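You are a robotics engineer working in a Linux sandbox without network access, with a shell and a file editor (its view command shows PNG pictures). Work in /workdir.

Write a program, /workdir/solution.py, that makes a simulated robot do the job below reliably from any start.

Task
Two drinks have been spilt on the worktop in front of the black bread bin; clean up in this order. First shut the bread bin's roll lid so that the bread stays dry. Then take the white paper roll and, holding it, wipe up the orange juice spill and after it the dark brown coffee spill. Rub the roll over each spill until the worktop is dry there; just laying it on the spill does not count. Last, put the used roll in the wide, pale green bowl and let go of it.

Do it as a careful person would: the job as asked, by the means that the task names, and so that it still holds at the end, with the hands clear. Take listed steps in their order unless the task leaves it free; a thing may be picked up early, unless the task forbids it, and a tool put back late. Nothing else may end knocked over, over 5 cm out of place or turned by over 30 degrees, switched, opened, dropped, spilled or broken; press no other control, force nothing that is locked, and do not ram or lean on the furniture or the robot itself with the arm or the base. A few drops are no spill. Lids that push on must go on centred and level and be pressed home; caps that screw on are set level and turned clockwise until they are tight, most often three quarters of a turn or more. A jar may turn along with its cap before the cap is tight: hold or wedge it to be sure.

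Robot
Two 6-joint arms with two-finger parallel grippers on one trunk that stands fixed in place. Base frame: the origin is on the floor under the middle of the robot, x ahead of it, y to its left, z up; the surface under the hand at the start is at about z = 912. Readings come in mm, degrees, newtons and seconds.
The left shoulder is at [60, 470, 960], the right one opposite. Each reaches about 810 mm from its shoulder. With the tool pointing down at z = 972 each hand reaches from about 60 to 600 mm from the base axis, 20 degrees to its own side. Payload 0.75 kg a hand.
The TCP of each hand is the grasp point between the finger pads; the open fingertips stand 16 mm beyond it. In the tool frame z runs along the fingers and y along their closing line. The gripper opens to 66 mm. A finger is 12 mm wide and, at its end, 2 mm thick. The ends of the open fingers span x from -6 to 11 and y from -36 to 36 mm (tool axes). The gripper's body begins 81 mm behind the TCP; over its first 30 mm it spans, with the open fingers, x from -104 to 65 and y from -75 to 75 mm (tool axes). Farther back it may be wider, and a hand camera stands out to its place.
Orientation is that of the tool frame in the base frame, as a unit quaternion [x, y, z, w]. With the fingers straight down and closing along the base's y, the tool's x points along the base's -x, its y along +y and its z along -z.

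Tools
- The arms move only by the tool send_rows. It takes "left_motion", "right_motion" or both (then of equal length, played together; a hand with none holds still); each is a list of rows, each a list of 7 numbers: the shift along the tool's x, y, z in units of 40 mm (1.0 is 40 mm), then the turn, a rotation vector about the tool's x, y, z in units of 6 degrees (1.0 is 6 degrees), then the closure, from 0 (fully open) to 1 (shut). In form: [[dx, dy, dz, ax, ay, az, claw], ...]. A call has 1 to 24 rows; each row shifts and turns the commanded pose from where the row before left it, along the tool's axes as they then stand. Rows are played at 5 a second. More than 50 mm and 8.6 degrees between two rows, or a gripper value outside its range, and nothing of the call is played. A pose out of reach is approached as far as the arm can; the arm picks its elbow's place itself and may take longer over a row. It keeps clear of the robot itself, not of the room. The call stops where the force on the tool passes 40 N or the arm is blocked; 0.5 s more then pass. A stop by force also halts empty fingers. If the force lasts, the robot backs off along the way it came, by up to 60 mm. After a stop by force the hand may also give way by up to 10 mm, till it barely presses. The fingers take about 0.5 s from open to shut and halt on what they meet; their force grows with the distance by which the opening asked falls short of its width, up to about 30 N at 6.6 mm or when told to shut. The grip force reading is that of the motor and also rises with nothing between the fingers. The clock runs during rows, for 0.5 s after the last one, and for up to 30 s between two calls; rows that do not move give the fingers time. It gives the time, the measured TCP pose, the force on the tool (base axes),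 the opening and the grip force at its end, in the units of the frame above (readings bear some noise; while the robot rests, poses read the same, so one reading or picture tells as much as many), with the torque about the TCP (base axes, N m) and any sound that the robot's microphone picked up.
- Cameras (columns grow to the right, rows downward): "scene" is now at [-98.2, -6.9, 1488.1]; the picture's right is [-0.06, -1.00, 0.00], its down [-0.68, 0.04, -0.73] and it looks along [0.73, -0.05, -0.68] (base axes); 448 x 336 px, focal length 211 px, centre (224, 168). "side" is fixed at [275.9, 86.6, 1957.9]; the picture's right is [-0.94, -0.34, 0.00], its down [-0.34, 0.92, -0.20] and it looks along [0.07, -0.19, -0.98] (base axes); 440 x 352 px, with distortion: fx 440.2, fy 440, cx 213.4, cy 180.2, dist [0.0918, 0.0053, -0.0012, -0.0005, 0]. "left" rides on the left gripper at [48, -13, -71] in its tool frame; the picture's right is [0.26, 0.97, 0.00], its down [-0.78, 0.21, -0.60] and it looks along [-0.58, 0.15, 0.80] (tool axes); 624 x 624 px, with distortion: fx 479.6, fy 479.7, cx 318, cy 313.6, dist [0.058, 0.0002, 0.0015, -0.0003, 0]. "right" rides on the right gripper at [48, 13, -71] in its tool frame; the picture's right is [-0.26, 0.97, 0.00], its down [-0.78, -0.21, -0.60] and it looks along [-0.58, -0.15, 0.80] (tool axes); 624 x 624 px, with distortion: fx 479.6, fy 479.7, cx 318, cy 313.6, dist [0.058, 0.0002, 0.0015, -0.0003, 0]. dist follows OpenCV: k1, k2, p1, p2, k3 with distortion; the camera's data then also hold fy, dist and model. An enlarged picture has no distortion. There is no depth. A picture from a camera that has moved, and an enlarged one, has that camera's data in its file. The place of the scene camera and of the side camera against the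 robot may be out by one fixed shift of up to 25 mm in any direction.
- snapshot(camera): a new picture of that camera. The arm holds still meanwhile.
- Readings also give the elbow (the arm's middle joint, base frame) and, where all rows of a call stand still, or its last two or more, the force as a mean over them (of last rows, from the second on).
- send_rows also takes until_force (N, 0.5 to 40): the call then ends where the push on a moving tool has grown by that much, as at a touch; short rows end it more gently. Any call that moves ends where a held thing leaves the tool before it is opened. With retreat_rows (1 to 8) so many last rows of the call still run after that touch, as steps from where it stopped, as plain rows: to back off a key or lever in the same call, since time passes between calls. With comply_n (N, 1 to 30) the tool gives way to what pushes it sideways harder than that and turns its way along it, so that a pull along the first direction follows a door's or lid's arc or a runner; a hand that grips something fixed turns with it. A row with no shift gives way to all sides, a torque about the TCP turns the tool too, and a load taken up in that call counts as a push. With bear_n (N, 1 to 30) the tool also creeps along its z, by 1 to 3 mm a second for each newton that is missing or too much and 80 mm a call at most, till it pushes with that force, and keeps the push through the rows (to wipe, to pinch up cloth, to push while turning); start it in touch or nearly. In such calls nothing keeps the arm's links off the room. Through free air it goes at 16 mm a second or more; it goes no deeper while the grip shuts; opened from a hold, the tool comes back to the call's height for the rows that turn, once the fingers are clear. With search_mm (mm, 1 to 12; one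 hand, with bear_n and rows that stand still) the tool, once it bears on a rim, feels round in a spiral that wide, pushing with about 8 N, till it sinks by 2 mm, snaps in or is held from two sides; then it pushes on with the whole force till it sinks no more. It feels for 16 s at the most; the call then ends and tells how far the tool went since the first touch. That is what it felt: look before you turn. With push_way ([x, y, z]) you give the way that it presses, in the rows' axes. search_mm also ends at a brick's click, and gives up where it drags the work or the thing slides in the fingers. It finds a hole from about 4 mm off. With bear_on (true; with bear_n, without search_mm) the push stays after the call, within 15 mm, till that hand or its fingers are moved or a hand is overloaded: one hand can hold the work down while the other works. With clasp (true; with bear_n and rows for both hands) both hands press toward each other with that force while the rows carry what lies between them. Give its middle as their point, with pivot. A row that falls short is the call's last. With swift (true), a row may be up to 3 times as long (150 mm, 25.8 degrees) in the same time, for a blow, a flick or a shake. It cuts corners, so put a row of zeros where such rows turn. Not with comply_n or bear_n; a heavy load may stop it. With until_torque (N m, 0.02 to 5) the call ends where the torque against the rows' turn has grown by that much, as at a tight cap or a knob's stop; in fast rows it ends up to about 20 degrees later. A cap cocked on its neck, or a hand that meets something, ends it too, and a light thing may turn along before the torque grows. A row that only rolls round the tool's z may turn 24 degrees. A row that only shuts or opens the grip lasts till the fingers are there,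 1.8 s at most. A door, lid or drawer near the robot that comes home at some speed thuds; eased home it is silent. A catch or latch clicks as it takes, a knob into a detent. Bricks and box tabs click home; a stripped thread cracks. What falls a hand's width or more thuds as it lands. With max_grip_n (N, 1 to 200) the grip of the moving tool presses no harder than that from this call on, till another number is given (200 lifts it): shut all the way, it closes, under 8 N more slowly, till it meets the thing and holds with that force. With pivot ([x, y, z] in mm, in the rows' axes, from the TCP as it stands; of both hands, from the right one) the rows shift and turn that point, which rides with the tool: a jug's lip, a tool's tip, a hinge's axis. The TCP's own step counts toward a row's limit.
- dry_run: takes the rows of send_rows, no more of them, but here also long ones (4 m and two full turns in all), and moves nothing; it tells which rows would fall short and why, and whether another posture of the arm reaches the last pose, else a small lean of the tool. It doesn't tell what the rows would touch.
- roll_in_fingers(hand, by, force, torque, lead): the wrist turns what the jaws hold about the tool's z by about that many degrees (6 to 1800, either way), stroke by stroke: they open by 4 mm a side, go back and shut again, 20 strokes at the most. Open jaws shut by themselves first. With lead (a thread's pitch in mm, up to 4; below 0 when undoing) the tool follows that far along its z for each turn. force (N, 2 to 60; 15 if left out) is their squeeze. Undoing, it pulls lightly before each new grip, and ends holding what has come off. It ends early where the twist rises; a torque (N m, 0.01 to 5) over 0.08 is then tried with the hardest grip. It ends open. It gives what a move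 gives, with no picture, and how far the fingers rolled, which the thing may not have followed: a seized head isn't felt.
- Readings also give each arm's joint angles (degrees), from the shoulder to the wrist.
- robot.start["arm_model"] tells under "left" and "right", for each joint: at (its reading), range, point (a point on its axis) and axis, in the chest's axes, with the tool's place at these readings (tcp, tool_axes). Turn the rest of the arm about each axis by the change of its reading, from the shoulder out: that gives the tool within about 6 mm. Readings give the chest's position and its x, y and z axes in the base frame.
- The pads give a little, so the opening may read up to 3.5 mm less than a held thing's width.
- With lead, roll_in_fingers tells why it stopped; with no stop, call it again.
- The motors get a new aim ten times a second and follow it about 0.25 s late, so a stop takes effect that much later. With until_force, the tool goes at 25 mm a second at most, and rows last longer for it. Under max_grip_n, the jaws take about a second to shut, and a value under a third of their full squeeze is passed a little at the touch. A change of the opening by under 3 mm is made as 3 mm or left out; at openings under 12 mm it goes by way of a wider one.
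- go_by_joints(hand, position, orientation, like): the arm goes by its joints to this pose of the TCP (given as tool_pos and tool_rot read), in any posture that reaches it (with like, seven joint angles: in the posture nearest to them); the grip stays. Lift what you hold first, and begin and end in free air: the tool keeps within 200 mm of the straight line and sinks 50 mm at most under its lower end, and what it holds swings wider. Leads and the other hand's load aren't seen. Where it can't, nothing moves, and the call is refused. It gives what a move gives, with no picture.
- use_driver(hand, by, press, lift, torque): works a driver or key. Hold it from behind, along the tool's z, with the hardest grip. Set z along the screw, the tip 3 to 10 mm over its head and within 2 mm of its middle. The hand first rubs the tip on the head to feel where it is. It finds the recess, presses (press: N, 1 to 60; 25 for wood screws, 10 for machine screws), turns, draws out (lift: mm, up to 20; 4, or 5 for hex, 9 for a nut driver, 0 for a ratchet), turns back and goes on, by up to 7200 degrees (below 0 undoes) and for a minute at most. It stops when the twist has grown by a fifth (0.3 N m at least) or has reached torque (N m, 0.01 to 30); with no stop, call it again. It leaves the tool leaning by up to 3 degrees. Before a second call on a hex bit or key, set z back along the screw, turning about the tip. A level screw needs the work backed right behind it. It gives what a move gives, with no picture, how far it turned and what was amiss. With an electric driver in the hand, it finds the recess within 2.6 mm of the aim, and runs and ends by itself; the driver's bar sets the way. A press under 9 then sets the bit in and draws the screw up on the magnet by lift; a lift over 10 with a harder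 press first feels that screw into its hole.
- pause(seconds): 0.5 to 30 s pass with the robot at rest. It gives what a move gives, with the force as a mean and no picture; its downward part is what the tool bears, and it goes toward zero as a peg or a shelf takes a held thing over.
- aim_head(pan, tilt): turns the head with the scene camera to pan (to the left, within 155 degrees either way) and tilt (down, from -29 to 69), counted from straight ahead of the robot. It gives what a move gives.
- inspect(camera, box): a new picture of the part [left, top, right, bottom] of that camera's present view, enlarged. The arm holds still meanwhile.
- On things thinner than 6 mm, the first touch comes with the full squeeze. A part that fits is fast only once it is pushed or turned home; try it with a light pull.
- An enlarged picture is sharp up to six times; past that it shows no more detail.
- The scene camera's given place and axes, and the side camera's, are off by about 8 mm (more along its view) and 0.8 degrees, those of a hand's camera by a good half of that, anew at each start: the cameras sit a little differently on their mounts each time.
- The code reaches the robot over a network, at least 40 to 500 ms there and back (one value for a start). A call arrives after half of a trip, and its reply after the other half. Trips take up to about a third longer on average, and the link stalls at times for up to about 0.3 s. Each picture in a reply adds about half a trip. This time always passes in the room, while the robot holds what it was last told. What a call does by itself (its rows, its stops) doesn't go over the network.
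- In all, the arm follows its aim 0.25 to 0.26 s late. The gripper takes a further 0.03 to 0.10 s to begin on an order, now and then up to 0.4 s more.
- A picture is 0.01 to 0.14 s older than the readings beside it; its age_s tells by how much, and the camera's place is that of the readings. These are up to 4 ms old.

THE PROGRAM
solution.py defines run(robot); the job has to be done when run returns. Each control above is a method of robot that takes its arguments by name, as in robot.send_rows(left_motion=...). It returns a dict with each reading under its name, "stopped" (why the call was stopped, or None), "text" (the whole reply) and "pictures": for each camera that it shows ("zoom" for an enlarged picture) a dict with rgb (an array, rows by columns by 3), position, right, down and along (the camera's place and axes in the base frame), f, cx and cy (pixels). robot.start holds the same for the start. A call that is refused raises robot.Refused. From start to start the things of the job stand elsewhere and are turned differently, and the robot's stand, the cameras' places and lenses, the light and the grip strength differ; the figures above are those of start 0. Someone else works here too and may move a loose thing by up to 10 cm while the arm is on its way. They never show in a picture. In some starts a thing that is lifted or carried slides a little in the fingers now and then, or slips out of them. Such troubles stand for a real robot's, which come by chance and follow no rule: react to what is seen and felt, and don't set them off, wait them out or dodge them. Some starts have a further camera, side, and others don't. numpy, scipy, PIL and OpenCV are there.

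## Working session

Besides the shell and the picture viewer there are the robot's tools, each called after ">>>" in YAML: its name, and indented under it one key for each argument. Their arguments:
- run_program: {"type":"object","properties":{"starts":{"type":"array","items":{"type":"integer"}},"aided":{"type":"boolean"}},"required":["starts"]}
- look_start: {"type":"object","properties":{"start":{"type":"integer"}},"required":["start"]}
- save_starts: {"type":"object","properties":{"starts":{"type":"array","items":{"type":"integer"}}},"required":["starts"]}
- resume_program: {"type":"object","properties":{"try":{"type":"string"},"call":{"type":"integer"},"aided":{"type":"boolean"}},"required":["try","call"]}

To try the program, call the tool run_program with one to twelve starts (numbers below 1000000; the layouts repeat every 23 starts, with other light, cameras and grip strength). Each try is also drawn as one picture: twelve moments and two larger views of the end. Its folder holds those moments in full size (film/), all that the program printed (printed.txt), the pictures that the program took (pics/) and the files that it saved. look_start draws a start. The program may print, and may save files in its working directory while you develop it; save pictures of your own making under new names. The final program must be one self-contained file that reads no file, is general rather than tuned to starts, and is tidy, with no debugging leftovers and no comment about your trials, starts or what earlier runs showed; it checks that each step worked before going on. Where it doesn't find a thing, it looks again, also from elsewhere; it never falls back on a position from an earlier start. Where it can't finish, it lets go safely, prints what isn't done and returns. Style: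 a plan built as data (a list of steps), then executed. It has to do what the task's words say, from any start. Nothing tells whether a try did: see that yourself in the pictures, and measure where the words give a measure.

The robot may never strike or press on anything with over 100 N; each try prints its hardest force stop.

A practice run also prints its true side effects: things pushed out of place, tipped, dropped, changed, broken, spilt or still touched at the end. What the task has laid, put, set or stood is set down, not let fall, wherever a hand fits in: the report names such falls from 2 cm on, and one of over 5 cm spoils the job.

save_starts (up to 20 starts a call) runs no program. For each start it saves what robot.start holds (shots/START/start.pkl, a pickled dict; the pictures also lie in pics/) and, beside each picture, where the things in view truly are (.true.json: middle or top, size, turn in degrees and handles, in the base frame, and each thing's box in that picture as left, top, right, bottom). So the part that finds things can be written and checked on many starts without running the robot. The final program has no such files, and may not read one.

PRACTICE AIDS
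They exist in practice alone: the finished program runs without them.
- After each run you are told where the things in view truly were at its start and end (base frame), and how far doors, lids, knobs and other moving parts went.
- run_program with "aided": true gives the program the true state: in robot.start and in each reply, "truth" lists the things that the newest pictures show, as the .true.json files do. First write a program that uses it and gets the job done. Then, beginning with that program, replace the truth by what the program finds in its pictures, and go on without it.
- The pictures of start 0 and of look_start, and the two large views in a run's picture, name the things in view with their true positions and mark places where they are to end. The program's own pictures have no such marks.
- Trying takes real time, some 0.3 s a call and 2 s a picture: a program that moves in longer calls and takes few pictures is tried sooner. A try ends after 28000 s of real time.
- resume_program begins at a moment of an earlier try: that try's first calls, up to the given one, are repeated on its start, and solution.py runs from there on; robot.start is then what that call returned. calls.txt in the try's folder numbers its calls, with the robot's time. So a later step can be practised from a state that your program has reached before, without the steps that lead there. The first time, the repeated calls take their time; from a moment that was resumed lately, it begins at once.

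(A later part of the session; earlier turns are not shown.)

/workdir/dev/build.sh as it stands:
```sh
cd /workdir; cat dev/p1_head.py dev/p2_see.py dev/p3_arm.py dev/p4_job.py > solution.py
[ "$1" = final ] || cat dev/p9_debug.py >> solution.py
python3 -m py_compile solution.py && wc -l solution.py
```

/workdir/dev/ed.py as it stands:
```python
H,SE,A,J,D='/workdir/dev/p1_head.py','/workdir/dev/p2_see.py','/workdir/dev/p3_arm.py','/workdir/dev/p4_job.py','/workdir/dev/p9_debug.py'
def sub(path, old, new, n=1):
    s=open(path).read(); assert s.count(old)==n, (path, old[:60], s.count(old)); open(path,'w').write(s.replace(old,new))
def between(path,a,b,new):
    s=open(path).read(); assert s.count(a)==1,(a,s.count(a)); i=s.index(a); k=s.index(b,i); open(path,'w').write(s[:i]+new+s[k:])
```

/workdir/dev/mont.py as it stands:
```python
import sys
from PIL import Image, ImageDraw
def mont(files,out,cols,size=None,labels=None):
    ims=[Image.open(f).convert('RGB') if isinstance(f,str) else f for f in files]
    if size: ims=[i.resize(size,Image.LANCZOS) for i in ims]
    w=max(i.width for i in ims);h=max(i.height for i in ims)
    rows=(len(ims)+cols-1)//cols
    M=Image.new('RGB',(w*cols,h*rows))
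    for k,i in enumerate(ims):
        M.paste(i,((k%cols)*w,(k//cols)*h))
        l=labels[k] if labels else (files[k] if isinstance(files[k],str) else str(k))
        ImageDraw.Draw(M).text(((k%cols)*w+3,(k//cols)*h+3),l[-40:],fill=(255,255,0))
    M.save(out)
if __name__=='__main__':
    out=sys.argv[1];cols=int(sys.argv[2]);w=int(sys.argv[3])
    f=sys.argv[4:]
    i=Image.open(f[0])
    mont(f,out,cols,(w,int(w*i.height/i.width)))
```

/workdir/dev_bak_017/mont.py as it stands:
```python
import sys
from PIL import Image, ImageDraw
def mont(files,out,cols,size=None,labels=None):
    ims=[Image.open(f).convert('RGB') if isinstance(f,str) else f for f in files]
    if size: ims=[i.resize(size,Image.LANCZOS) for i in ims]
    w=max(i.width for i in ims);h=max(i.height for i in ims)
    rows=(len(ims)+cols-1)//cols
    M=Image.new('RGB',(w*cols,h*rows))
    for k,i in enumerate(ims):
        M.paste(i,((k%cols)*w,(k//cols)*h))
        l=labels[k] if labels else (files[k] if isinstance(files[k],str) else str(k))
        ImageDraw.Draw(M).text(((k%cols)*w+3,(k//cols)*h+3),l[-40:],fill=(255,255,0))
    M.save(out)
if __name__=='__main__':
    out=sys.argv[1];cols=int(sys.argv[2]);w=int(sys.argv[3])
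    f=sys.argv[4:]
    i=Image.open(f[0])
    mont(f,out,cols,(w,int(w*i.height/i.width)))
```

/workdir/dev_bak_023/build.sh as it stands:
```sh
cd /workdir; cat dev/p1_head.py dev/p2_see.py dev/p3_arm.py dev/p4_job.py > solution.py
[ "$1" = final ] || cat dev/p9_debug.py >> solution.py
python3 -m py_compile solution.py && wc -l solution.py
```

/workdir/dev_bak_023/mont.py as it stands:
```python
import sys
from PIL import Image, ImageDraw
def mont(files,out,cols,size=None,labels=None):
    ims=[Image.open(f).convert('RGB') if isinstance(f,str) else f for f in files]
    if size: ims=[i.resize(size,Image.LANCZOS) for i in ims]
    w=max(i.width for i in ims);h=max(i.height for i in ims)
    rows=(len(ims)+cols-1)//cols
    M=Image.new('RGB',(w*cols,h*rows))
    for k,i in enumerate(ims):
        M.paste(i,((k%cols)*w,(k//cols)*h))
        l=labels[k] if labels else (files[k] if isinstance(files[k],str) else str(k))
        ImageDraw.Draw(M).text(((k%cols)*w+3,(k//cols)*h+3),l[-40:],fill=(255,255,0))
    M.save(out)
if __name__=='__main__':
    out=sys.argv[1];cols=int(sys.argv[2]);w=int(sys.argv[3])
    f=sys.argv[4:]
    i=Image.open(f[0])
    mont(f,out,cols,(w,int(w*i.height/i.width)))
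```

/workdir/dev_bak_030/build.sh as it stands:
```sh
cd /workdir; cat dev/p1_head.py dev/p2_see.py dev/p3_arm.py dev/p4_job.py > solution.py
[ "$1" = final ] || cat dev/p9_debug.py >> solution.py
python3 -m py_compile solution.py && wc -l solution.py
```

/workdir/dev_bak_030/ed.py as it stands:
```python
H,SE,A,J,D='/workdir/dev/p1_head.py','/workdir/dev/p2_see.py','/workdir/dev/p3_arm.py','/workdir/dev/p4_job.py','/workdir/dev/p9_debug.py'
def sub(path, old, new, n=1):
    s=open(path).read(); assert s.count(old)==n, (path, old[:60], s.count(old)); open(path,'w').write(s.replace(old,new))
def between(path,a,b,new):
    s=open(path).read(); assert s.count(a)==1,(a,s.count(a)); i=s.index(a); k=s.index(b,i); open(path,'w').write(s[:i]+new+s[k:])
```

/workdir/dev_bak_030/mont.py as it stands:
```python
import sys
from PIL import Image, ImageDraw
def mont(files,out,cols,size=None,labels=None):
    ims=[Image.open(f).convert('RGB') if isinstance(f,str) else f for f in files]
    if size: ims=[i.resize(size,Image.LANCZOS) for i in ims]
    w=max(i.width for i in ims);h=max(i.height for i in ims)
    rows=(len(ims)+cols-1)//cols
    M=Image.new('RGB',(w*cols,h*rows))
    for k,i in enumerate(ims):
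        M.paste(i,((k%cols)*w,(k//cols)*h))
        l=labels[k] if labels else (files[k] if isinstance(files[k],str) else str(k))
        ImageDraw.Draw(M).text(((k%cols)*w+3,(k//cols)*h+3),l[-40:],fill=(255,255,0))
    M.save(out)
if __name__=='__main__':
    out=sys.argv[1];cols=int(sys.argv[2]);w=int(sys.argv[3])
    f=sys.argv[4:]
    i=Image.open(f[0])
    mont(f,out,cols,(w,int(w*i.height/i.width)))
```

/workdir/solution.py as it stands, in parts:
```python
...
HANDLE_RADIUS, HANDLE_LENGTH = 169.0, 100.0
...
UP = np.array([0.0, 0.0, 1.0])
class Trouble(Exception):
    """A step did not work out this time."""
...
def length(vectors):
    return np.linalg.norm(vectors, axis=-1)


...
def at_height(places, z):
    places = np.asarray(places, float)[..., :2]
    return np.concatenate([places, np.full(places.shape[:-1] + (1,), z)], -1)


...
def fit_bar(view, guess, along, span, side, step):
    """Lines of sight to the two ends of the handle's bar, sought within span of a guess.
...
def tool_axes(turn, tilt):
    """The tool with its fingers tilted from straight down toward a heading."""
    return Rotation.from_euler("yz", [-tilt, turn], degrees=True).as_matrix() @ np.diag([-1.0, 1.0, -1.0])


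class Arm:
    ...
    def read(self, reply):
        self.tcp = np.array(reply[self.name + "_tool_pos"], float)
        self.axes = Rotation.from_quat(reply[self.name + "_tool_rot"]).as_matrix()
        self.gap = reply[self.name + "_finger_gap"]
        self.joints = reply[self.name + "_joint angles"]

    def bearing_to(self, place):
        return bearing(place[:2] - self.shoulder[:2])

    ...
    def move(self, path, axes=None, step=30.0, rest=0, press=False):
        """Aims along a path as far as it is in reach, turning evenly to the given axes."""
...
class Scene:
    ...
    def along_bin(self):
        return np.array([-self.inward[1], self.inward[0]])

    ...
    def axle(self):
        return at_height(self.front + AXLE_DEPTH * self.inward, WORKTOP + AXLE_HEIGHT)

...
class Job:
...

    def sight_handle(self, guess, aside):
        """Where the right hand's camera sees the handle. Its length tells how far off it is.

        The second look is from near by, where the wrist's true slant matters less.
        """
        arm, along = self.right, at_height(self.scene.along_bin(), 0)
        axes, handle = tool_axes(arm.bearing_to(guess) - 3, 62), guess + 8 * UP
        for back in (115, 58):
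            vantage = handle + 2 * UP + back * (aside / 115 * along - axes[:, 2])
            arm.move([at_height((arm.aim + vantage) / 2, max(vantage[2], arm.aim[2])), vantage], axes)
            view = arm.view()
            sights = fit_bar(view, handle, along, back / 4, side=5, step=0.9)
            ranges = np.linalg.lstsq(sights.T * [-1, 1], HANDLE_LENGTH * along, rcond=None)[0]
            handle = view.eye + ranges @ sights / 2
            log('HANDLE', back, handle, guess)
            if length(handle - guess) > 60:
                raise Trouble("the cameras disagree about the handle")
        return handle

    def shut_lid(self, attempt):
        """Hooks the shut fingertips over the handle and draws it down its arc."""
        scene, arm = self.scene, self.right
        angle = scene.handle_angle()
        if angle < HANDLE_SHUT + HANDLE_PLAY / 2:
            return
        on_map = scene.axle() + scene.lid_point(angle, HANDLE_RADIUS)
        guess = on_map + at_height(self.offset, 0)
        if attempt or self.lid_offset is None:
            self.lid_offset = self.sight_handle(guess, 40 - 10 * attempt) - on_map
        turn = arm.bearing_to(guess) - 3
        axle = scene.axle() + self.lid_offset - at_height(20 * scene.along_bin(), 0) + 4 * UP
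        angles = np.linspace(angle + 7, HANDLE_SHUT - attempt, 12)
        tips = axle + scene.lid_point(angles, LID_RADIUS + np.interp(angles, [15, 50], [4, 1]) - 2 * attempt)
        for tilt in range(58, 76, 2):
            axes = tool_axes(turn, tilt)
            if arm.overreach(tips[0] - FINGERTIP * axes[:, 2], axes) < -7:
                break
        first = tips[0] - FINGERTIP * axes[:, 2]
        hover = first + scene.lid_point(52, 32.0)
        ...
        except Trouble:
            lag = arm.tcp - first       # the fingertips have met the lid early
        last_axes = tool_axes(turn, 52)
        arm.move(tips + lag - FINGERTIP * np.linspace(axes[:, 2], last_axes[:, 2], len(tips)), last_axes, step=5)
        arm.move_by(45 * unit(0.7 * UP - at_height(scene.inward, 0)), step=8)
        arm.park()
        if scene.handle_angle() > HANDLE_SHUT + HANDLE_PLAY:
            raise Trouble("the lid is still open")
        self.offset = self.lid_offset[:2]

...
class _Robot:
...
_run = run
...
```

>>> run_program:
  starts: [116,111,112,114,104,117,123,101]
  aided: true

```text
start 116: the program ran to its end; ended at 53 s after 34 calls; force stops 0; side effects: toilet roll4 was laid on the spill, not wiped over it; picture: runs/031_start116/film.png
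truly, at the start (base frame, mm): bread bin roll middle [822.0, -175.0, 1076.0], turned to 48.0 degrees (shut 0.0, open 68.0); toilet roll middle [410.0, 20.0, 962.0], turned -6.0 degrees; pasta bowl4 top [390.0, -170.0, 919.0], turned 0.0 degrees; checked tea towel middle [418.0, 390.0, 982.0], its own corners [[427.0, 264.0, 931.0], [443.0, 476.0, 920.0], [399.0, 515.0, 969.0], [411.0, 284.0, 941.0]], 25% lying open; pasta bowl middle [390.0, -170.0, 935.0], turned 0.0 degrees; food tub middle [535.0, 463.0, 978.0], turned 0.0 degrees; food tub middle [535.0, 465.0, 961.0], turned 0.0 degrees; glass middle [588.0, 303.0, 978.0], turned 0.0 degrees; dish rack middle [627.0, 395.0, 976.0], turned 0.0 degrees; washing machine power button middle [299.0, -289.0, 776.0], slid to -0.0 (shut 0.0, open 2.0); washing machine program dial middle [291.0, -66.0, 776.0], turned to -0.0 degrees (shut 0.0, open 315.0); washing machine start button middle [299.0, -344.0, 776.0], slid to -0.0 (shut 0.0, open 2.0); mixing bowl middle [700.0, 467.0, 983.0], turned 0.0 degrees
truly, at the end (base frame, mm): bread bin roll middle [733.0, -172.0, 1037.0], turned to -0.0 degrees (shut 0.0, open 68.0); toilet roll middle [410.0, 20.0, 962.0], turned -6.0 degrees; pasta bowl4 top [390.0, -170.0, 919.0], turned 0.0 degrees; checked tea towel middle [418.0, 390.0, 982.0], its own corners [[427.0, 264.0, 931.0], [443.0, 476.0, 920.0], [399.0, 515.0, 969.0], [411.0, 284.0, 941.0]], 25% lying open; food tub middle [535.0, 463.0, 978.0], turned 0.0 degrees; food tub middle [535.0, 465.0, 961.0], turned 0.0 degrees; glass middle [588.0, 303.0, 978.0], turned 0.0 degrees; pasta bowl middle [390.0, -170.0, 935.0], turned 0.0 degrees; oven function knob middle [318.0, -550.0, 788.0], turned to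 0.0 degrees (shut 0.0, open 270.0); dish rack middle [627.0, 395.0, 976.0], turned 0.0 degrees; mixing bowl middle [700.0, 467.0, 983.0], turned 0.0 degrees
truly, parts that move: bread bin roll turns from 0 (shut) to 68 (open) degrees: 48 at the start, -0 to 48.9 on the way, -0 at the end; washing machine power button slides from 0 (shut) to 2 (open) mm: -0 at the start, -0 to -0 on the way, -0 at the end; washing machine program dial turns from 0 (shut) to 315 (open) degrees: -0 at the start, -0 to -0 on the way, -0 at the end; washing machine start button slides from 0 (shut) to 2 (open) mm: -0 at the start, -0 to -0 on the way, -0 at the end; oven function knob turns from 0 (shut) to 270 (open) degrees: 0 at the start, 0 to 0 on the way, 0 at the end; left wall socket switch turns from -7 (shut) to 7 (open) degrees: 7 at the start, 7 to 7 on the way, 7 at the end; right wall socket switch turns from -7 (shut) to 7 (open) degrees: 7 at the start, 7 to 7 on the way, 7 at the end
shut the bread bin: the cameras disagree about the handle
Done.

start 111: the program ran to its end; ended at 74 s after 53 calls; force stops 0; side effects: toilet roll4 was laid on the spill, not wiped over it; picture: runs/031_start111/film.png
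truly, at the start (base frame, mm): bread bin roll middle [822.0, -175.0, 1076.0], turned to 48.0 degrees (shut 0.0, open 68.0); toilet roll middle [504.0, 30.0, 962.0], turned -169.0 degrees; pasta bowl4 top [390.0, -170.0, 919.0], turned 0.0 degrees; checked tea towel middle [418.0, 390.0, 982.0], its own corners [[427.0, 264.0, 931.0], [443.0, 476.0, 920.0], [399.0, 515.0, 969.0], [411.0, 284.0, 941.0]], 25% lying open; pasta bowl middle [390.0, -170.0, 935.0], turned 0.0 degrees; food tub middle [535.0, 463.0, 978.0], turned 0.0 degrees; food tub middle [535.0, 465.0, 961.0], turned 0.0 degrees; glass middle [588.0, 303.0, 978.0], turned 0.0 degrees; dish rack middle [627.0, 395.0, 976.0], turned 0.0 degrees; washing machine power button middle [299.0, -289.0, 776.0], slid to -0.0 (shut 0.0, open 2.0); washing machine program dial middle [291.0, -66.0, 776.0], turned to -0.0 degrees (shut 0.0, open 315.0); washing machine start button middle [299.0, -344.0, 776.0], slid to -0.0 (shut 0.0, open 2.0); mixing bowl middle [700.0, 467.0, 983.0], turned 0.0 degrees
truly, at the end (base frame, mm): bread bin roll middle [822.0, -175.0, 1076.0], turned to 48.0 degrees (shut 0.0, open 68.0); toilet roll middle [504.0, 30.0, 962.0], turned -169.0 degrees; pasta bowl4 top [390.0, -170.0, 919.0], turned 0.0 degrees; checked tea towel middle [418.0, 390.0, 982.0], its own corners [[427.0, 264.0, 931.0], [443.0, 476.0, 920.0], [399.0, 515.0, 969.0], [411.0, 284.0, 941.0]], 25% lying open; food tub middle [535.0, 463.0, 978.0], turned 0.0 degrees; food tub middle [535.0, 465.0, 961.0], turned 0.0 degrees; glass middle [588.0, 303.0, 978.0], turned 0.0 degrees; oven function knob middle [318.0, -550.0, 788.0], turned to 0.0 degrees (shut 0.0, open 270.0); pasta bowl middle [390.0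, -170.0, 935.0], turned 0.0 degrees; dish rack middle [627.0, 395.0, 976.0], turned 0.0 degrees; mixing bowl middle [700.0, 467.0, 983.0], turned 0.0 degrees
truly, parts that move: bread bin roll turns from 0 (shut) to 68 (open) degrees: 48 at the start, 48 to 48 on the way, 48 at the end; washing machine power button slides from 0 (shut) to 2 (open) mm: -0 at the start, -0 to -0 on the way, -0 at the end; washing machine program dial turns from 0 (shut) to 315 (open) degrees: -0 at the start, -0 to -0 on the way, -0 at the end; washing machine start button slides from 0 (shut) to 2 (open) mm: -0 at the start, -0 to -0 on the way, -0 at the end; oven function knob turns from 0 (shut) to 270 (open) degrees: 0 at the start, 0 to 0 on the way, 0 at the end; left wall socket switch turns from -7 (shut) to 7 (open) degrees: 7 at the start, 7 to 7 on the way, 7 at the end; right wall socket switch turns from -7 (shut) to 7 (open) degrees: 7 at the start, 7 to 7 on the way, 7 at the end
shut the bread bin: the lid's handle is not clear
shut the bread bin: the lid's handle is not clear
shut the bread bin: the lid's handle is not clear
shut the bread bin: the lid's handle is not clear
Not done: shut the bread bin

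start 112: the program ran to its end; ended at 36 s after 23 calls; force stops 0; side effects: toilet roll4 was laid on the spill, not wiped over it; picture: runs/031_start112/film.png
truly, at the start (base frame, mm): bread bin roll middle [772.0, -175.0, 1076.0], turned to 48.0 degrees (shut 0.0, open 68.0); toilet roll middle [455.0, 27.0, 962.0], turned 175.0 degrees; pasta bowl4 top [340.0, -170.0, 919.0], turned 0.0 degrees; checked tea towel middle [368.0, 390.0, 982.0], its own corners [[377.0, 264.0, 931.0], [393.0, 476.0, 920.0], [349.0, 515.0, 969.0], [361.0, 284.0, 941.0]], 25% lying open; pasta bowl middle [340.0, -170.0, 935.0], turned 0.0 degrees; food tub middle [485.0, 463.0, 978.0], turned 0.0 degrees; food tub middle [485.0, 465.0, 961.0], turned 0.0 degrees; glass middle [538.0, 303.0, 978.0], turned 0.0 degrees; dish rack middle [577.0, 395.0, 976.0], turned 0.0 degrees; mixing bowl middle [650.0, 467.0, 983.0], turned 0.0 degrees; dish brush middle [677.0, 645.0, 1030.0], turned 1.0 degrees; bowl middle [650.0, 322.0, 964.0], turned 0.0 degrees; washing machine program dial middle [241.0, -66.0, 776.0], turned to -0.0 degrees (shut 0.0, open 315.0)
truly, at the end (base frame, mm): bread bin roll middle [670.0, -175.0, 1037.0], turned to -0.0 degrees (shut 0.0, open 68.0); toilet roll middle [455.0, 27.0, 962.0], turned 175.0 degrees; pasta bowl4 top [340.0, -170.0, 919.0], turned 0.0 degrees; checked tea towel middle [368.0, 390.0, 982.0], its own corners [[377.0, 264.0, 931.0], [393.0, 476.0, 920.0], [349.0, 515.0, 969.0], [361.0, 284.0, 941.0]], 25% lying open; food tub middle [485.0, 463.0, 978.0], turned 0.0 degrees; food tub middle [485.0, 465.0, 961.0], turned 0.0 degrees; glass middle [538.0, 303.0, 978.0], turned 0.0 degrees; dish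 rack middle [577.0, 395.0, 976.0], turned 0.0 degrees; pasta bowl middle [340.0, -170.0, 935.0], turned 0.0 degrees; mixing bowl middle [650.0, 467.0, 983.0], turned 0.0 degrees; oven function knob middle [268.0, -550.0, 788.0], turned to 0.0 degrees (shut 0.0, open 270.0); large frying pan middle [592.0, -530.0, 954.0], turned 154.0 degrees; dish brush middle [677.0, 645.0, 1030.0], turned 1.0 degrees; bowl middle [650.0, 322.0, 964.0], turned 0.0 degrees
truly, parts that move: bread bin roll turns from 0 (shut) to 68 (open) degrees: 48 at the start, -0 to 48 on the way, -0 at the end; washing machine program dial turns from 0 (shut) to 315 (open) degrees: -0 at the start, -0 to -0 on the way, -0 at the end; oven function knob turns from 0 (shut) to 270 (open) degrees: 0 at the start, 0 to 0 on the way, 0 at the end; washing machine start button slides from 0 (shut) to 2 (open) mm: -0 at the start, -0 to -0 on the way, -0 at the end; left wall socket switch turns from -7 (shut) to 7 (open) degrees: 7 at the start, 7 to 7 on the way, 7 at the end
Done.

start 114: the program ran to its end; ended at 50 s after 34 calls; force stops 0; side effects: toilet roll4 was laid on the spill, not wiped over it; picture: runs/031_start114/film.png
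truly, at the start (base frame, mm): bread bin roll middle [772.0, -175.0, 1076.0], turned to 48.0 degrees (shut 0.0, open 68.0); toilet roll middle [384.0, 41.0, 962.0], turned -29.0 degrees; pasta bowl4 top [348.0, -163.0, 919.0], turned 93.0 degrees; checked tea towel middle [368.0, 390.0, 982.0], its own corners [[377.0, 264.0, 931.0], [393.0, 476.0, 920.0], [349.0, 515.0, 969.0], [361.0, 284.0, 941.0]], 25% lying open; food tub middle [485.0, 463.0, 978.0], turned 0.0 degrees; pasta bowl middle [348.0, -163.0, 935.0], turned 93.0 degrees; food tub middle [485.0, 465.0, 961.0], turned 0.0 degrees; glass middle [538.0, 303.0, 978.0], turned 0.0 degrees; dish rack middle [577.0, 395.0, 976.0], turned 0.0 degrees; mixing bowl middle [650.0, 467.0, 983.0], turned 0.0 degrees; dish brush middle [677.0, 645.0, 1030.0], turned 1.0 degrees; bowl middle [650.0, 322.0, 964.0], turned 0.0 degrees
truly, at the end (base frame, mm): bread bin roll middle [682.0, -171.0, 1037.0], turned to -0.0 degrees (shut 0.0, open 68.0); toilet roll middle [384.0, 41.0, 962.0], turned -29.0 degrees; pasta bowl4 top [348.0, -163.0, 919.0], turned 93.0 degrees; checked tea towel middle [368.0, 390.0, 982.0], its own corners [[377.0, 264.0, 931.0], [393.0, 476.0, 920.0], [349.0, 515.0, 969.0], [361.0, 284.0, 941.0]], 25% lying open; food tub middle [485.0, 463.0, 978.0], turned 0.0 degrees; food tub middle [485.0, 465.0, 961.0], turned 0.0 degrees; glass middle [538.0, 303.0, 978.0], turned 0.0 degrees; dish rack middle [577.0, 395.0, 976.0], turned 0.0 degrees; mixing bowl middle [650.0, 467.0, 983.0], turned 0.0 degrees; pasta bowl middle [348.0, -163.0, 935.0], turned 93.0 degrees; oven function knob middle [268.0, -550.0, 788.0], turned to 0.0 degrees (shut 0.0, open 270.0); dish brush middle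 [677.0, 645.0, 1030.0], turned 1.0 degrees; large frying pan middle [592.0, -530.0, 954.0], turned 154.0 degrees; bowl middle [650.0, 322.0, 964.0], turned 0.0 degrees
truly, parts that move: bread bin roll turns from 0 (shut) to 68 (open) degrees: 48 at the start, -0 to 48 on the way, -0 at the end; oven function knob turns from 0 (shut) to 270 (open) degrees: 0 at the start, 0 to 0 on the way, 0 at the end; washing machine start button slides from 0 (shut) to 2 (open) mm: -0 at the start, -0 to -0 on the way, -0 at the end; left wall socket switch turns from -7 (shut) to 7 (open) degrees: 7 at the start, 7 to 7 on the way, 7 at the end; right wall socket switch turns from -7 (shut) to 7 (open) degrees: 7 at the start, 7 to 7 on the way, 7 at the end
shut the bread bin: the cameras disagree about the handle
Done.

start 104: the program ran to its end; ended at 33 s after 23 calls; force stops 0; side effects: toilet roll4 was laid on the spill, not wiped over it; picture: runs/031_start104/film.png
truly, at the start (base frame, mm): bread bin roll middle [772.0, -175.0, 1076.0], turned to 48.0 degrees (shut 0.0, open 68.0); toilet roll middle [375.0, 40.0, 962.0], turned -73.0 degrees; pasta bowl4 top [340.0, -170.0, 919.0], turned 0.0 degrees; checked tea towel middle [368.0, 390.0, 982.0], its own corners [[377.0, 264.0, 931.0], [393.0, 476.0, 920.0], [349.0, 515.0, 969.0], [361.0, 284.0, 941.0]], 25% lying open; pasta bowl middle [340.0, -170.0, 935.0], turned 0.0 degrees; food tub middle [485.0, 463.0, 978.0], turned 0.0 degrees; food tub middle [485.0, 465.0, 961.0], turned 0.0 degrees; glass middle [538.0, 303.0, 978.0], turned 0.0 degrees; dish rack middle [577.0, 395.0, 976.0], turned 0.0 degrees; mixing bowl middle [650.0, 467.0, 983.0], turned 0.0 degrees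; washing machine power button middle [249.0, -289.0, 776.0], slid to -0.0 (shut 0.0, open 2.0); dish brush middle [677.0, 645.0, 1030.0], turned 1.0 degrees; washing machine start button middle [249.0, -344.0, 776.0], slid to -0.0 (shut 0.0, open 2.0); bowl middle [650.0, 322.0, 964.0], turned 0.0 degrees; washing machine program dial middle [241.0, -66.0, 776.0], turned to -0.0 degrees (shut 0.0, open 315.0)
truly, at the end (base frame, mm): bread bin roll middle [670.0, -175.0, 1037.0], turned to -0.0 degrees (shut 0.0, open 68.0); toilet roll middle [375.0, 40.0, 962.0], turned -73.0 degrees; pasta bowl4 top [340.0, -170.0, 919.0], turned 0.0 degrees; checked tea towel middle [368.0, 390.0, 982.0], its own corners [[377.0, 264.0, 931.0], [393.0, 476.0, 920.0], [349.0, 515.0, 969.0], [361.0, 284.0, 941.0]], 25% lying open; food tub middle [485.0, 463.0, 978.0], turned 0.0 degrees; food tub middle [485.0, 465.0, 961.0], turned 0.0 degrees; glass middle [538.0, 303.0, 978.0], turned 0.0 degrees; dish rack middle [577.0, 395.0, 976.0], turned 0.0 degrees; pasta bowl middle [340.0, -170.0, 935.0], turned 0.0 degrees; mixing bowl middle [650.0, 467.0, 983.0], turned 0.0 degrees; oven function knob middle [268.0, -550.0, 788.0], turned to 0.0 degrees (shut 0.0, open 270.0); dish brush middle [677.0, 645.0, 1030.0], turned 1.0 degrees; large frying pan middle [592.0, -530.0, 954.0], turned 154.0 degrees; bowl middle [650.0, 322.0, 964.0], turned 0.0 degrees
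truly, parts that move: bread bin roll turns from 0 (shut) to 68 (open) degrees: 48 at the start, -0 to 48 on the way, -0 at the end; washing machine power button slides from 0 (shut) to 2 (open) mm: -0 at the start, -0 to -0 on the way, -0 at the end; washing machine start button slides from 0 (shut) to 2 (open) mm: -0 at the start, -0 to -0 on the way, -0 at the end; washing machine program dial turns from 0 (shut) to 315 (open) degrees: -0 at the start, -0 to -0 on the way, -0 at the end; oven function knob turns from 0 (shut) to 270 (open) degrees: 0 at the start, 0 to 0 on the way, 0 at the end; left wall socket switch turns from -7 (shut) to 7 (open) degrees: 7 at the start, 7 to 7 on the way, 7 at the end; right wall socket switch turns from -7 (shut) to 7 (open) degrees: 7 at the start, 7 to 7 on the way, 7 at the end
Done.

start 117: the program ran to its end; ended at 40 s after 23 calls; force stops 0; side effects: toilet roll4 was laid on the spill, not wiped over it; picture: runs/031_start117/film.png
truly, at the start (base frame, mm): bread bin roll middle [822.0, -175.0, 1076.0], turned to 48.0 degrees (shut 0.0, open 68.0); toilet roll middle [366.0, 52.0, 962.0], turned 174.0 degrees; pasta bowl4 top [397.0, -162.0, 919.0], turned 83.0 degrees; checked tea towel middle [418.0, 390.0, 982.0], its own corners [[427.0, 264.0, 931.0], [443.0, 476.0, 920.0], [399.0, 515.0, 969.0], [411.0, 284.0, 941.0]], 25% lying open; pasta bowl middle [397.0, -162.0, 935.0], turned 83.0 degrees; food tub middle [535.0, 463.0, 978.0], turned 0.0 degrees; food tub middle [535.0, 465.0, 961.0], turned 0.0 degrees; glass middle [588.0, 303.0, 978.0], turned 0.0 degrees; dish rack middle [627.0, 395.0, 976.0], turned 0.0 degrees; washing machine power button middle [299.0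, -289.0, 776.0], slid to -0.0 (shut 0.0, open 2.0); washing machine program dial middle [291.0, -66.0, 776.0], turned to -0.0 degrees (shut 0.0, open 315.0); washing machine start button middle [299.0, -344.0, 776.0], slid to -0.0 (shut 0.0, open 2.0); mixing bowl middle [700.0, 467.0, 983.0], turned 0.0 degrees
truly, at the end (base frame, mm): bread bin roll middle [720.0, -175.0, 1037.0], turned to -0.0 degrees (shut 0.0, open 68.0); toilet roll middle [366.0, 52.0, 962.0], turned 174.0 degrees; pasta bowl4 top [397.0, -162.0, 919.0], turned 83.0 degrees; checked tea towel middle [418.0, 390.0, 982.0], its own corners [[427.0, 264.0, 931.0], [443.0, 476.0, 920.0], [399.0, 515.0, 969.0], [411.0, 284.0, 941.0]], 25% lying open; food tub middle [535.0, 463.0, 978.0], turned 0.0 degrees; food tub middle [535.0, 465.0, 961.0], turned 0.0 degrees; glass middle [588.0, 303.0, 978.0], turned 0.0 degrees; oven function knob middle [318.0, -550.0, 788.0], turned to 0.0 degrees (shut 0.0, open 270.0); pasta bowl middle [397.0, -162.0, 935.0], turned 83.0 degrees; dish rack middle [627.0, 395.0, 976.0], turned 0.0 degrees; mixing bowl middle [700.0, 467.0, 983.0], turned 0.0 degrees
truly, parts that move: bread bin roll turns from 0 (shut) to 68 (open) degrees: 48 at the start, -0 to 48 on the way, -0 at the end; washing machine power button slides from 0 (shut) to 2 (open) mm: -0 at the start, -0 to -0 on the way, -0 at the end; washing machine program dial turns from 0 (shut) to 315 (open) degrees: -0 at the start, -0 to -0 on the way, -0 at the end; washing machine start button slides from 0 (shut) to 2 (open) mm: -0 at the start, -0 to -0 on the way, -0 at the end; oven function knob turns from 0 (shut) to 270 (open) degrees: 0 at the start, 0 to 0 on the way, 0 at the end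; left wall socket switch turns from -7 (shut) to 7 (open) degrees: 7 at the start, 7 to 7 on the way, 7 at the end; right wall socket switch turns from -7 (shut) to 7 (open) degrees: 7 at the start, 7 to 7 on the way, 7 at the end
Done.

start 123: the program ran to its end; ended at 40 s after 26 calls; force stops 0; side effects: toilet roll4 was laid on the spill, not wiped over it; picture: runs/031_start123/film.png
truly, at the start (base frame, mm): bread bin roll middle [822.0, -175.0, 1076.0], turned to 48.0 degrees (shut 0.0, open 68.0); toilet roll middle [362.0, 62.0, 962.0], turned 86.0 degrees; pasta bowl4 top [390.0, -170.0, 919.0], turned 0.0 degrees; checked tea towel middle [418.0, 390.0, 982.0], its own corners [[427.0, 264.0, 931.0], [443.0, 476.0, 920.0], [399.0, 515.0, 969.0], [411.0, 284.0, 941.0]], 25% lying open; pasta bowl middle [390.0, -170.0, 935.0], turned 0.0 degrees; food tub middle [535.0, 463.0, 978.0], turned 0.0 degrees; food tub middle [535.0, 465.0, 961.0], turned 0.0 degrees; glass middle [588.0, 303.0, 978.0], turned 0.0 degrees; washing machine power button middle [299.0, -289.0, 776.0], slid to -0.0 (shut 0.0, open 2.0); dish rack middle [627.0, 395.0, 976.0], turned 0.0 degrees; washing machine program dial middle [291.0, -66.0, 776.0], turned to -0.0 degrees (shut 0.0, open 315.0); washing machine start button middle [299.0, -344.0, 776.0], slid to -0.0 (shut 0.0, open 2.0); mixing bowl middle [700.0, 467.0, 983.0], turned 0.0 degrees
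truly, at the end (base frame, mm): bread bin roll middle [720.0, -175.0, 1037.0], turned to -0.0 degrees (shut 0.0, open 68.0); toilet roll middle [362.0, 62.0, 962.0], turned 86.0 degrees; pasta bowl4 top [390.0, -170.0, 919.0], turned 0.0 degrees; checked tea towel middle [418.0, 390.0, 982.0], its own corners [[427.0, 264.0, 931.0], [443.0, 476.0, 920.0], [399.0, 515.0, 969.0], [411.0, 284.0, 941.0]], 25% lying open; food tub middle [535.0, 463.0, 978.0], turned 0.0 degrees; food tub middle [535.0, 465.0, 961.0], turned 0.0 degrees; glass middle [588.0, 303.0, 978.0], turned 0.0 degrees; pasta bowl middle [390.0, -170.0, 935.0], turned 0.0 degrees; oven function knob middle [318.0, -550.0, 788.0], turned to 0.0 degrees (shut 0.0, open 270.0); dish rack middle [627.0, 395.0, 976.0], turned 0.0 degrees; mixing bowl middle [700.0, 467.0, 983.0], turned 0.0 degrees
truly, parts that move: bread bin roll turns from 0 (shut) to 68 (open) degrees: 48 at the start, -0 to 48 on the way, -0 at the end; washing machine power button slides from 0 (shut) to 2 (open) mm: -0 at the start, -0 to -0 on the way, -0 at the end; washing machine program dial turns from 0 (shut) to 315 (open) degrees: -0 at the start, -0 to -0 on the way, -0 at the end; washing machine start button slides from 0 (shut) to 2 (open) mm: -0 at the start, -0 to -0 on the way, -0 at the end; oven function knob turns from 0 (shut) to 270 (open) degrees: 0 at the start, 0 to 0 on the way, 0 at the end; left wall socket switch turns from -7 (shut) to 7 (open) degrees: 7 at the start, 7 to 7 on the way, 7 at the end; right wall socket switch turns from -7 (shut) to 7 (open) degrees: 7 at the start, 7 to 7 on the way, 7 at the end
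Done.

start 101: the program ran to its end; ended at 30 s after 23 calls; force stops 0; side effects: toilet roll4 was laid on the spill, not wiped over it; picture: runs/031_start101/film.png
truly, at the start (base frame, mm): bread bin roll middle [822.0, -175.0, 1076.0], turned to 48.0 degrees (shut 0.0, open 68.0); toilet roll middle [419.0, 32.0, 962.0], turned 92.0 degrees; pasta bowl4 top [390.0, -173.0, 919.0], turned 97.0 degrees; checked tea towel middle [418.0, 390.0, 982.0], its own corners [[427.0, 264.0, 931.0], [443.0, 476.0, 920.0], [399.0, 515.0, 969.0], [411.0, 284.0, 941.0]], 25% lying open; pasta bowl middle [390.0, -173.0, 935.0], turned 97.0 degrees; food tub middle [535.0, 463.0, 978.0], turned 0.0 degrees; food tub middle [535.0, 465.0, 961.0], turned 0.0 degrees; glass middle [588.0, 303.0, 978.0], turned 0.0 degrees; washing machine power button middle [299.0, -289.0, 776.0], slid to -0.0 (shut 0.0, open 2.0); dish rack middle [627.0, 395.0, 976.0], turned 0.0 degrees; washing machine start button middle [299.0, -344.0, 776.0], slid to -0.0 (shut 0.0, open 2.0); washing machine program dial middle [291.0, -66.0, 776.0], turned to -0.0 degrees (shut 0.0, open 315.0); mixing bowl middle [700.0, 467.0, 983.0], turned 0.0 degrees
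truly, at the end (base frame, mm): bread bin roll middle [720.0, -175.0, 1037.0], turned to -0.0 degrees (shut 0.0, open 68.0); toilet roll middle [419.0, 32.0, 962.0], turned 92.0 degrees; pasta bowl4 top [390.0, -173.0, 919.0], turned 97.0 degrees; checked tea towel middle [418.0, 390.0, 982.0], its own corners [[427.0, 264.0, 931.0], [443.0, 476.0, 920.0], [399.0, 515.0, 969.0], [411.0, 284.0, 941.0]], 25% lying open; food tub middle [535.0, 463.0, 978.0], turned 0.0 degrees; food tub middle [535.0, 465.0, 961.0], turned 0.0 degrees; glass middle [588.0, 303.0, 978.0], turned 0.0 degrees; pasta bowl middle [390.0, -173.0, 935.0], turned 97.0 degrees; oven function knob middle [318.0, -550.0, 788.0], turned to 0.0 degrees (shut 0.0, open 270.0); dish rack middle [627.0, 395.0, 976.0], turned 0.0 degrees; mixing bowl middle [700.0, 467.0, 983.0], turned 0.0 degrees
truly, parts that move: bread bin roll turns from 0 (shut) to 68 (open) degrees: 48 at the start, -0 to 48 on the way, -0 at the end; washing machine power button slides from 0 (shut) to 2 (open) mm: -0 at the start, -0 to -0 on the way, -0 at the end; washing machine start button slides from 0 (shut) to 2 (open) mm: -0 at the start, -0 to -0 on the way, -0 at the end; washing machine program dial turns from 0 (shut) to 315 (open) degrees: -0 at the start, -0 to -0 on the way, -0 at the end; oven function knob turns from 0 (shut) to 270 (open) degrees: 0 at the start, 0 to 0 on the way, 0 at the end; left wall socket switch turns from -7 (shut) to 7 (open) degrees: 7 at the start, 7 to 7 on the way, 7 at the end; right wall socket switch turns from -7 (shut) to 7 (open) degrees: 7 at the start, 7 to 7 on the way, 7 at the end
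Done.
```

```bash
cd /workdir; for d in runs/031_*; do echo == $d; grep -h "HANDLE\|!!!!" $d/log.txt | cut -c1-100; done; cat > dev/t29.py <<'EOF'
import glob,json,sys
from PIL import Image
from mont import mont
ims=[];lab=[]
for d in sorted(glob.glob('/workdir/runs/%s_*'%sys.argv[1])):
    ps=[p for p in sorted(glob.glob(d+'/pics/*_right.png')) if '000_' not in p][:2]
    for p in ps: ims.append(Image.open(p).crop((0,0,624,312)).resize((400,200))); lab.append(d[-3:]+p[-14:-10])
mont(ims,'/workdir/dev/m1.png',4,labels=lab)
EOF
cd dev; python3 t29.py 031
```

```text
== runs/031_start101
HANDLE 115 [ 724.2 -168.4 1096.6] [ 707.5 -186.3 1084.7]
HANDLE 58 [ 723.3 -172.2 1095.3] [ 707.5 -186.3 1084.7]
!!!! Done.
== runs/031_start104
HANDLE 115 [ 671.  -162.8 1100.1] [ 666.  -154.6 1083.7]
HANDLE 58 [ 671.2 -163.5 1093.6] [ 666.  -154.6 1083.7]
!!!! Done.
== runs/031_start111
HANDLE 115 [ 724.1 -183.3 1085.7] [ 704.2 -166.5 1084.4]
!!!! shut the bread bin: the lid's handle is not clear
HANDLE 115 [ 725.4 -183.5 1086.3] [ 702.7 -166.3 1083.4]
!!!! shut the bread bin: the lid's handle is not clear
HANDLE 115 [ 724.7 -184.  1085.8] [ 702.8 -166.4 1083.4]
!!!! shut the bread bin: the lid's handle is not clear
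HANDLE 115 [ 725.5 -183.7 1086.3] [ 702.7 -166.2 1083.4]
!!!! shut the bread bin: the lid's handle is not clear
!!!! Not done: shut the bread bin
== runs/031_start112
HANDLE 115 [ 675.1 -185.4 1080.1] [ 669.8 -181.4 1083.7]
HANDLE 58 [ 680.2 -186.2 1085.1] [ 669.8 -181.4 1083.7]
!!!! Done.
== runs/031_start114
HANDLE 115 [ 677.1 -178.7 1079.4] [ 652.7 -182.  1084.1]
HANDLE 58 [ 715.7 -155.7 1080.8] [ 652.7 -182.  1084.1]
!!!! shut the bread bin: the cameras disagree about the handle
HANDLE 115 [ 675.8 -177.9 1078.3] [ 652.1 -182.2 1083.7]
HANDLE 58 [ 706.6 -160.3 1081.5] [ 652.1 -182.2 1083.7]
!!!! Done.
== runs/031_start116
HANDLE 115 [ 728.1 -186.6 1076.5] [ 705.1 -169.5 1083.4]
HANDLE 58 [ 774.9 -163.6 1080.6] [ 705.1 -169.5 1083.4]
!!!! shut the bread bin: the cameras disagree about the handle
HANDLE 115 [ 729.  -186.  1076.1] [ 705.7 -169.2 1083.7]
HANDLE 58 [ 764.3 -168.7 1080.7] [ 705.7 -169.2 1083.7]
!!!! Done.
== runs/031_start117
HANDLE 115 [ 713.4 -174.3 1105.5] [ 696.6 -182.3 1084.1]
HANDLE 58 [ 720.7 -172.4 1097.7] [ 696.6 -182.3 1084.1]
!!!! Done.
== runs/031_start123
HANDLE 115 [ 722.8 -173.4 1082.5] [ 722.4 -156.2 1083.1]
HANDLE 58 [ 766.3 -151.8 1083.3] [ 722.4 -156.2 1083.1]
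!!!! Done.
```

View /workdir/dev/m1.png

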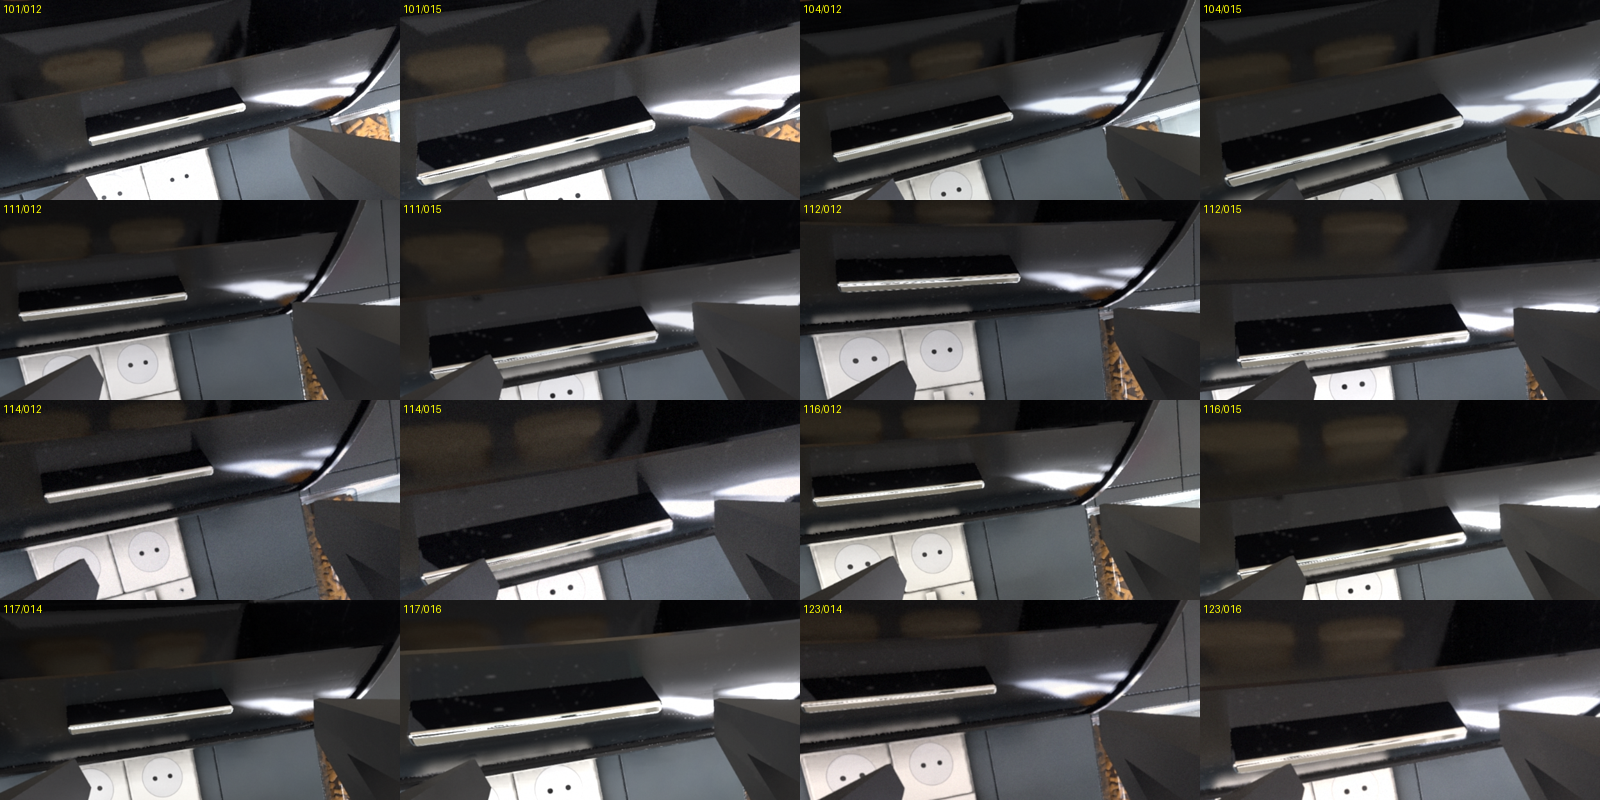

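```bash
cd /workdir/dev; cat > e41.py <<'EOF'
from ed import *
s=open(J).read()
a=s.index('    def sight_handle('); b=s.index('    def shut_lid(')
s=s[:a]+'''    def sight_handle(self, guess, aside):
        """Where the right hand's camera sees the handle. Its length tells how far off it is."""
        arm, along = self.right, at_height(self.scene.along_bin(), 0)
        axes = tool_axes(arm.bearing_to(guess) - 3, 62)
        vantage = guess + aside * along + 10 * UP - 115 * axes[:, 2]
        arm.move([at_height((arm.aim + vantage) / 2, max(vantage[2], arm.aim[2])), vantage], axes)
        view = arm.view()
        sights = fit_bar(view, guess + 8 * UP, along, 30, side=5, step=0.9)
        ranges = np.linalg.lstsq(sights.T * [-1, 1], HANDLE_LENGTH * along, rcond=None)[0]
        handle = view.eye + ranges @ sights / 2
        if length(handle - guess) > 60:
            raise Trouble("the cameras disagree about the handle")
        return handle

'''+s[b:]
open(J,'w').write(s)
sub(J,'''        """Hooks the shut fingertips over the handle and draws it down its arc."""
''','''        """Hooks the shut fingertips over the handle and draws it down its arc.

        The handle's height is taken from the map: the wrist's true slant would falsify it.
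        """
''')
sub(J,"self.lid_offset = self.sight_handle(guess, 40 - 10 * attempt) - on_map","self.lid_offset = (self.sight_handle(guess, 32 - 10 * attempt) - on_map)[:2]")
sub(J,"axle = scene.axle() + self.lid_offset - at_height(20 * scene.along_bin(), 0) + 4 * UP","axle = scene.axle() + at_height(self.lid_offset - 20 * scene.along_bin(), 9)")
sub(J,"self.offset = self.lid_offset[:2]","self.offset = self.lid_offset")
EOF
python3 e41.py; cd ..; bash dev/build.sh; cat >> solution.py <<'EOF'
PLAN = [PLAN[0], PLAN[2]]
def run(robot): _run(_Robot(robot))
EOF
```

```text
1231 solution.py
```

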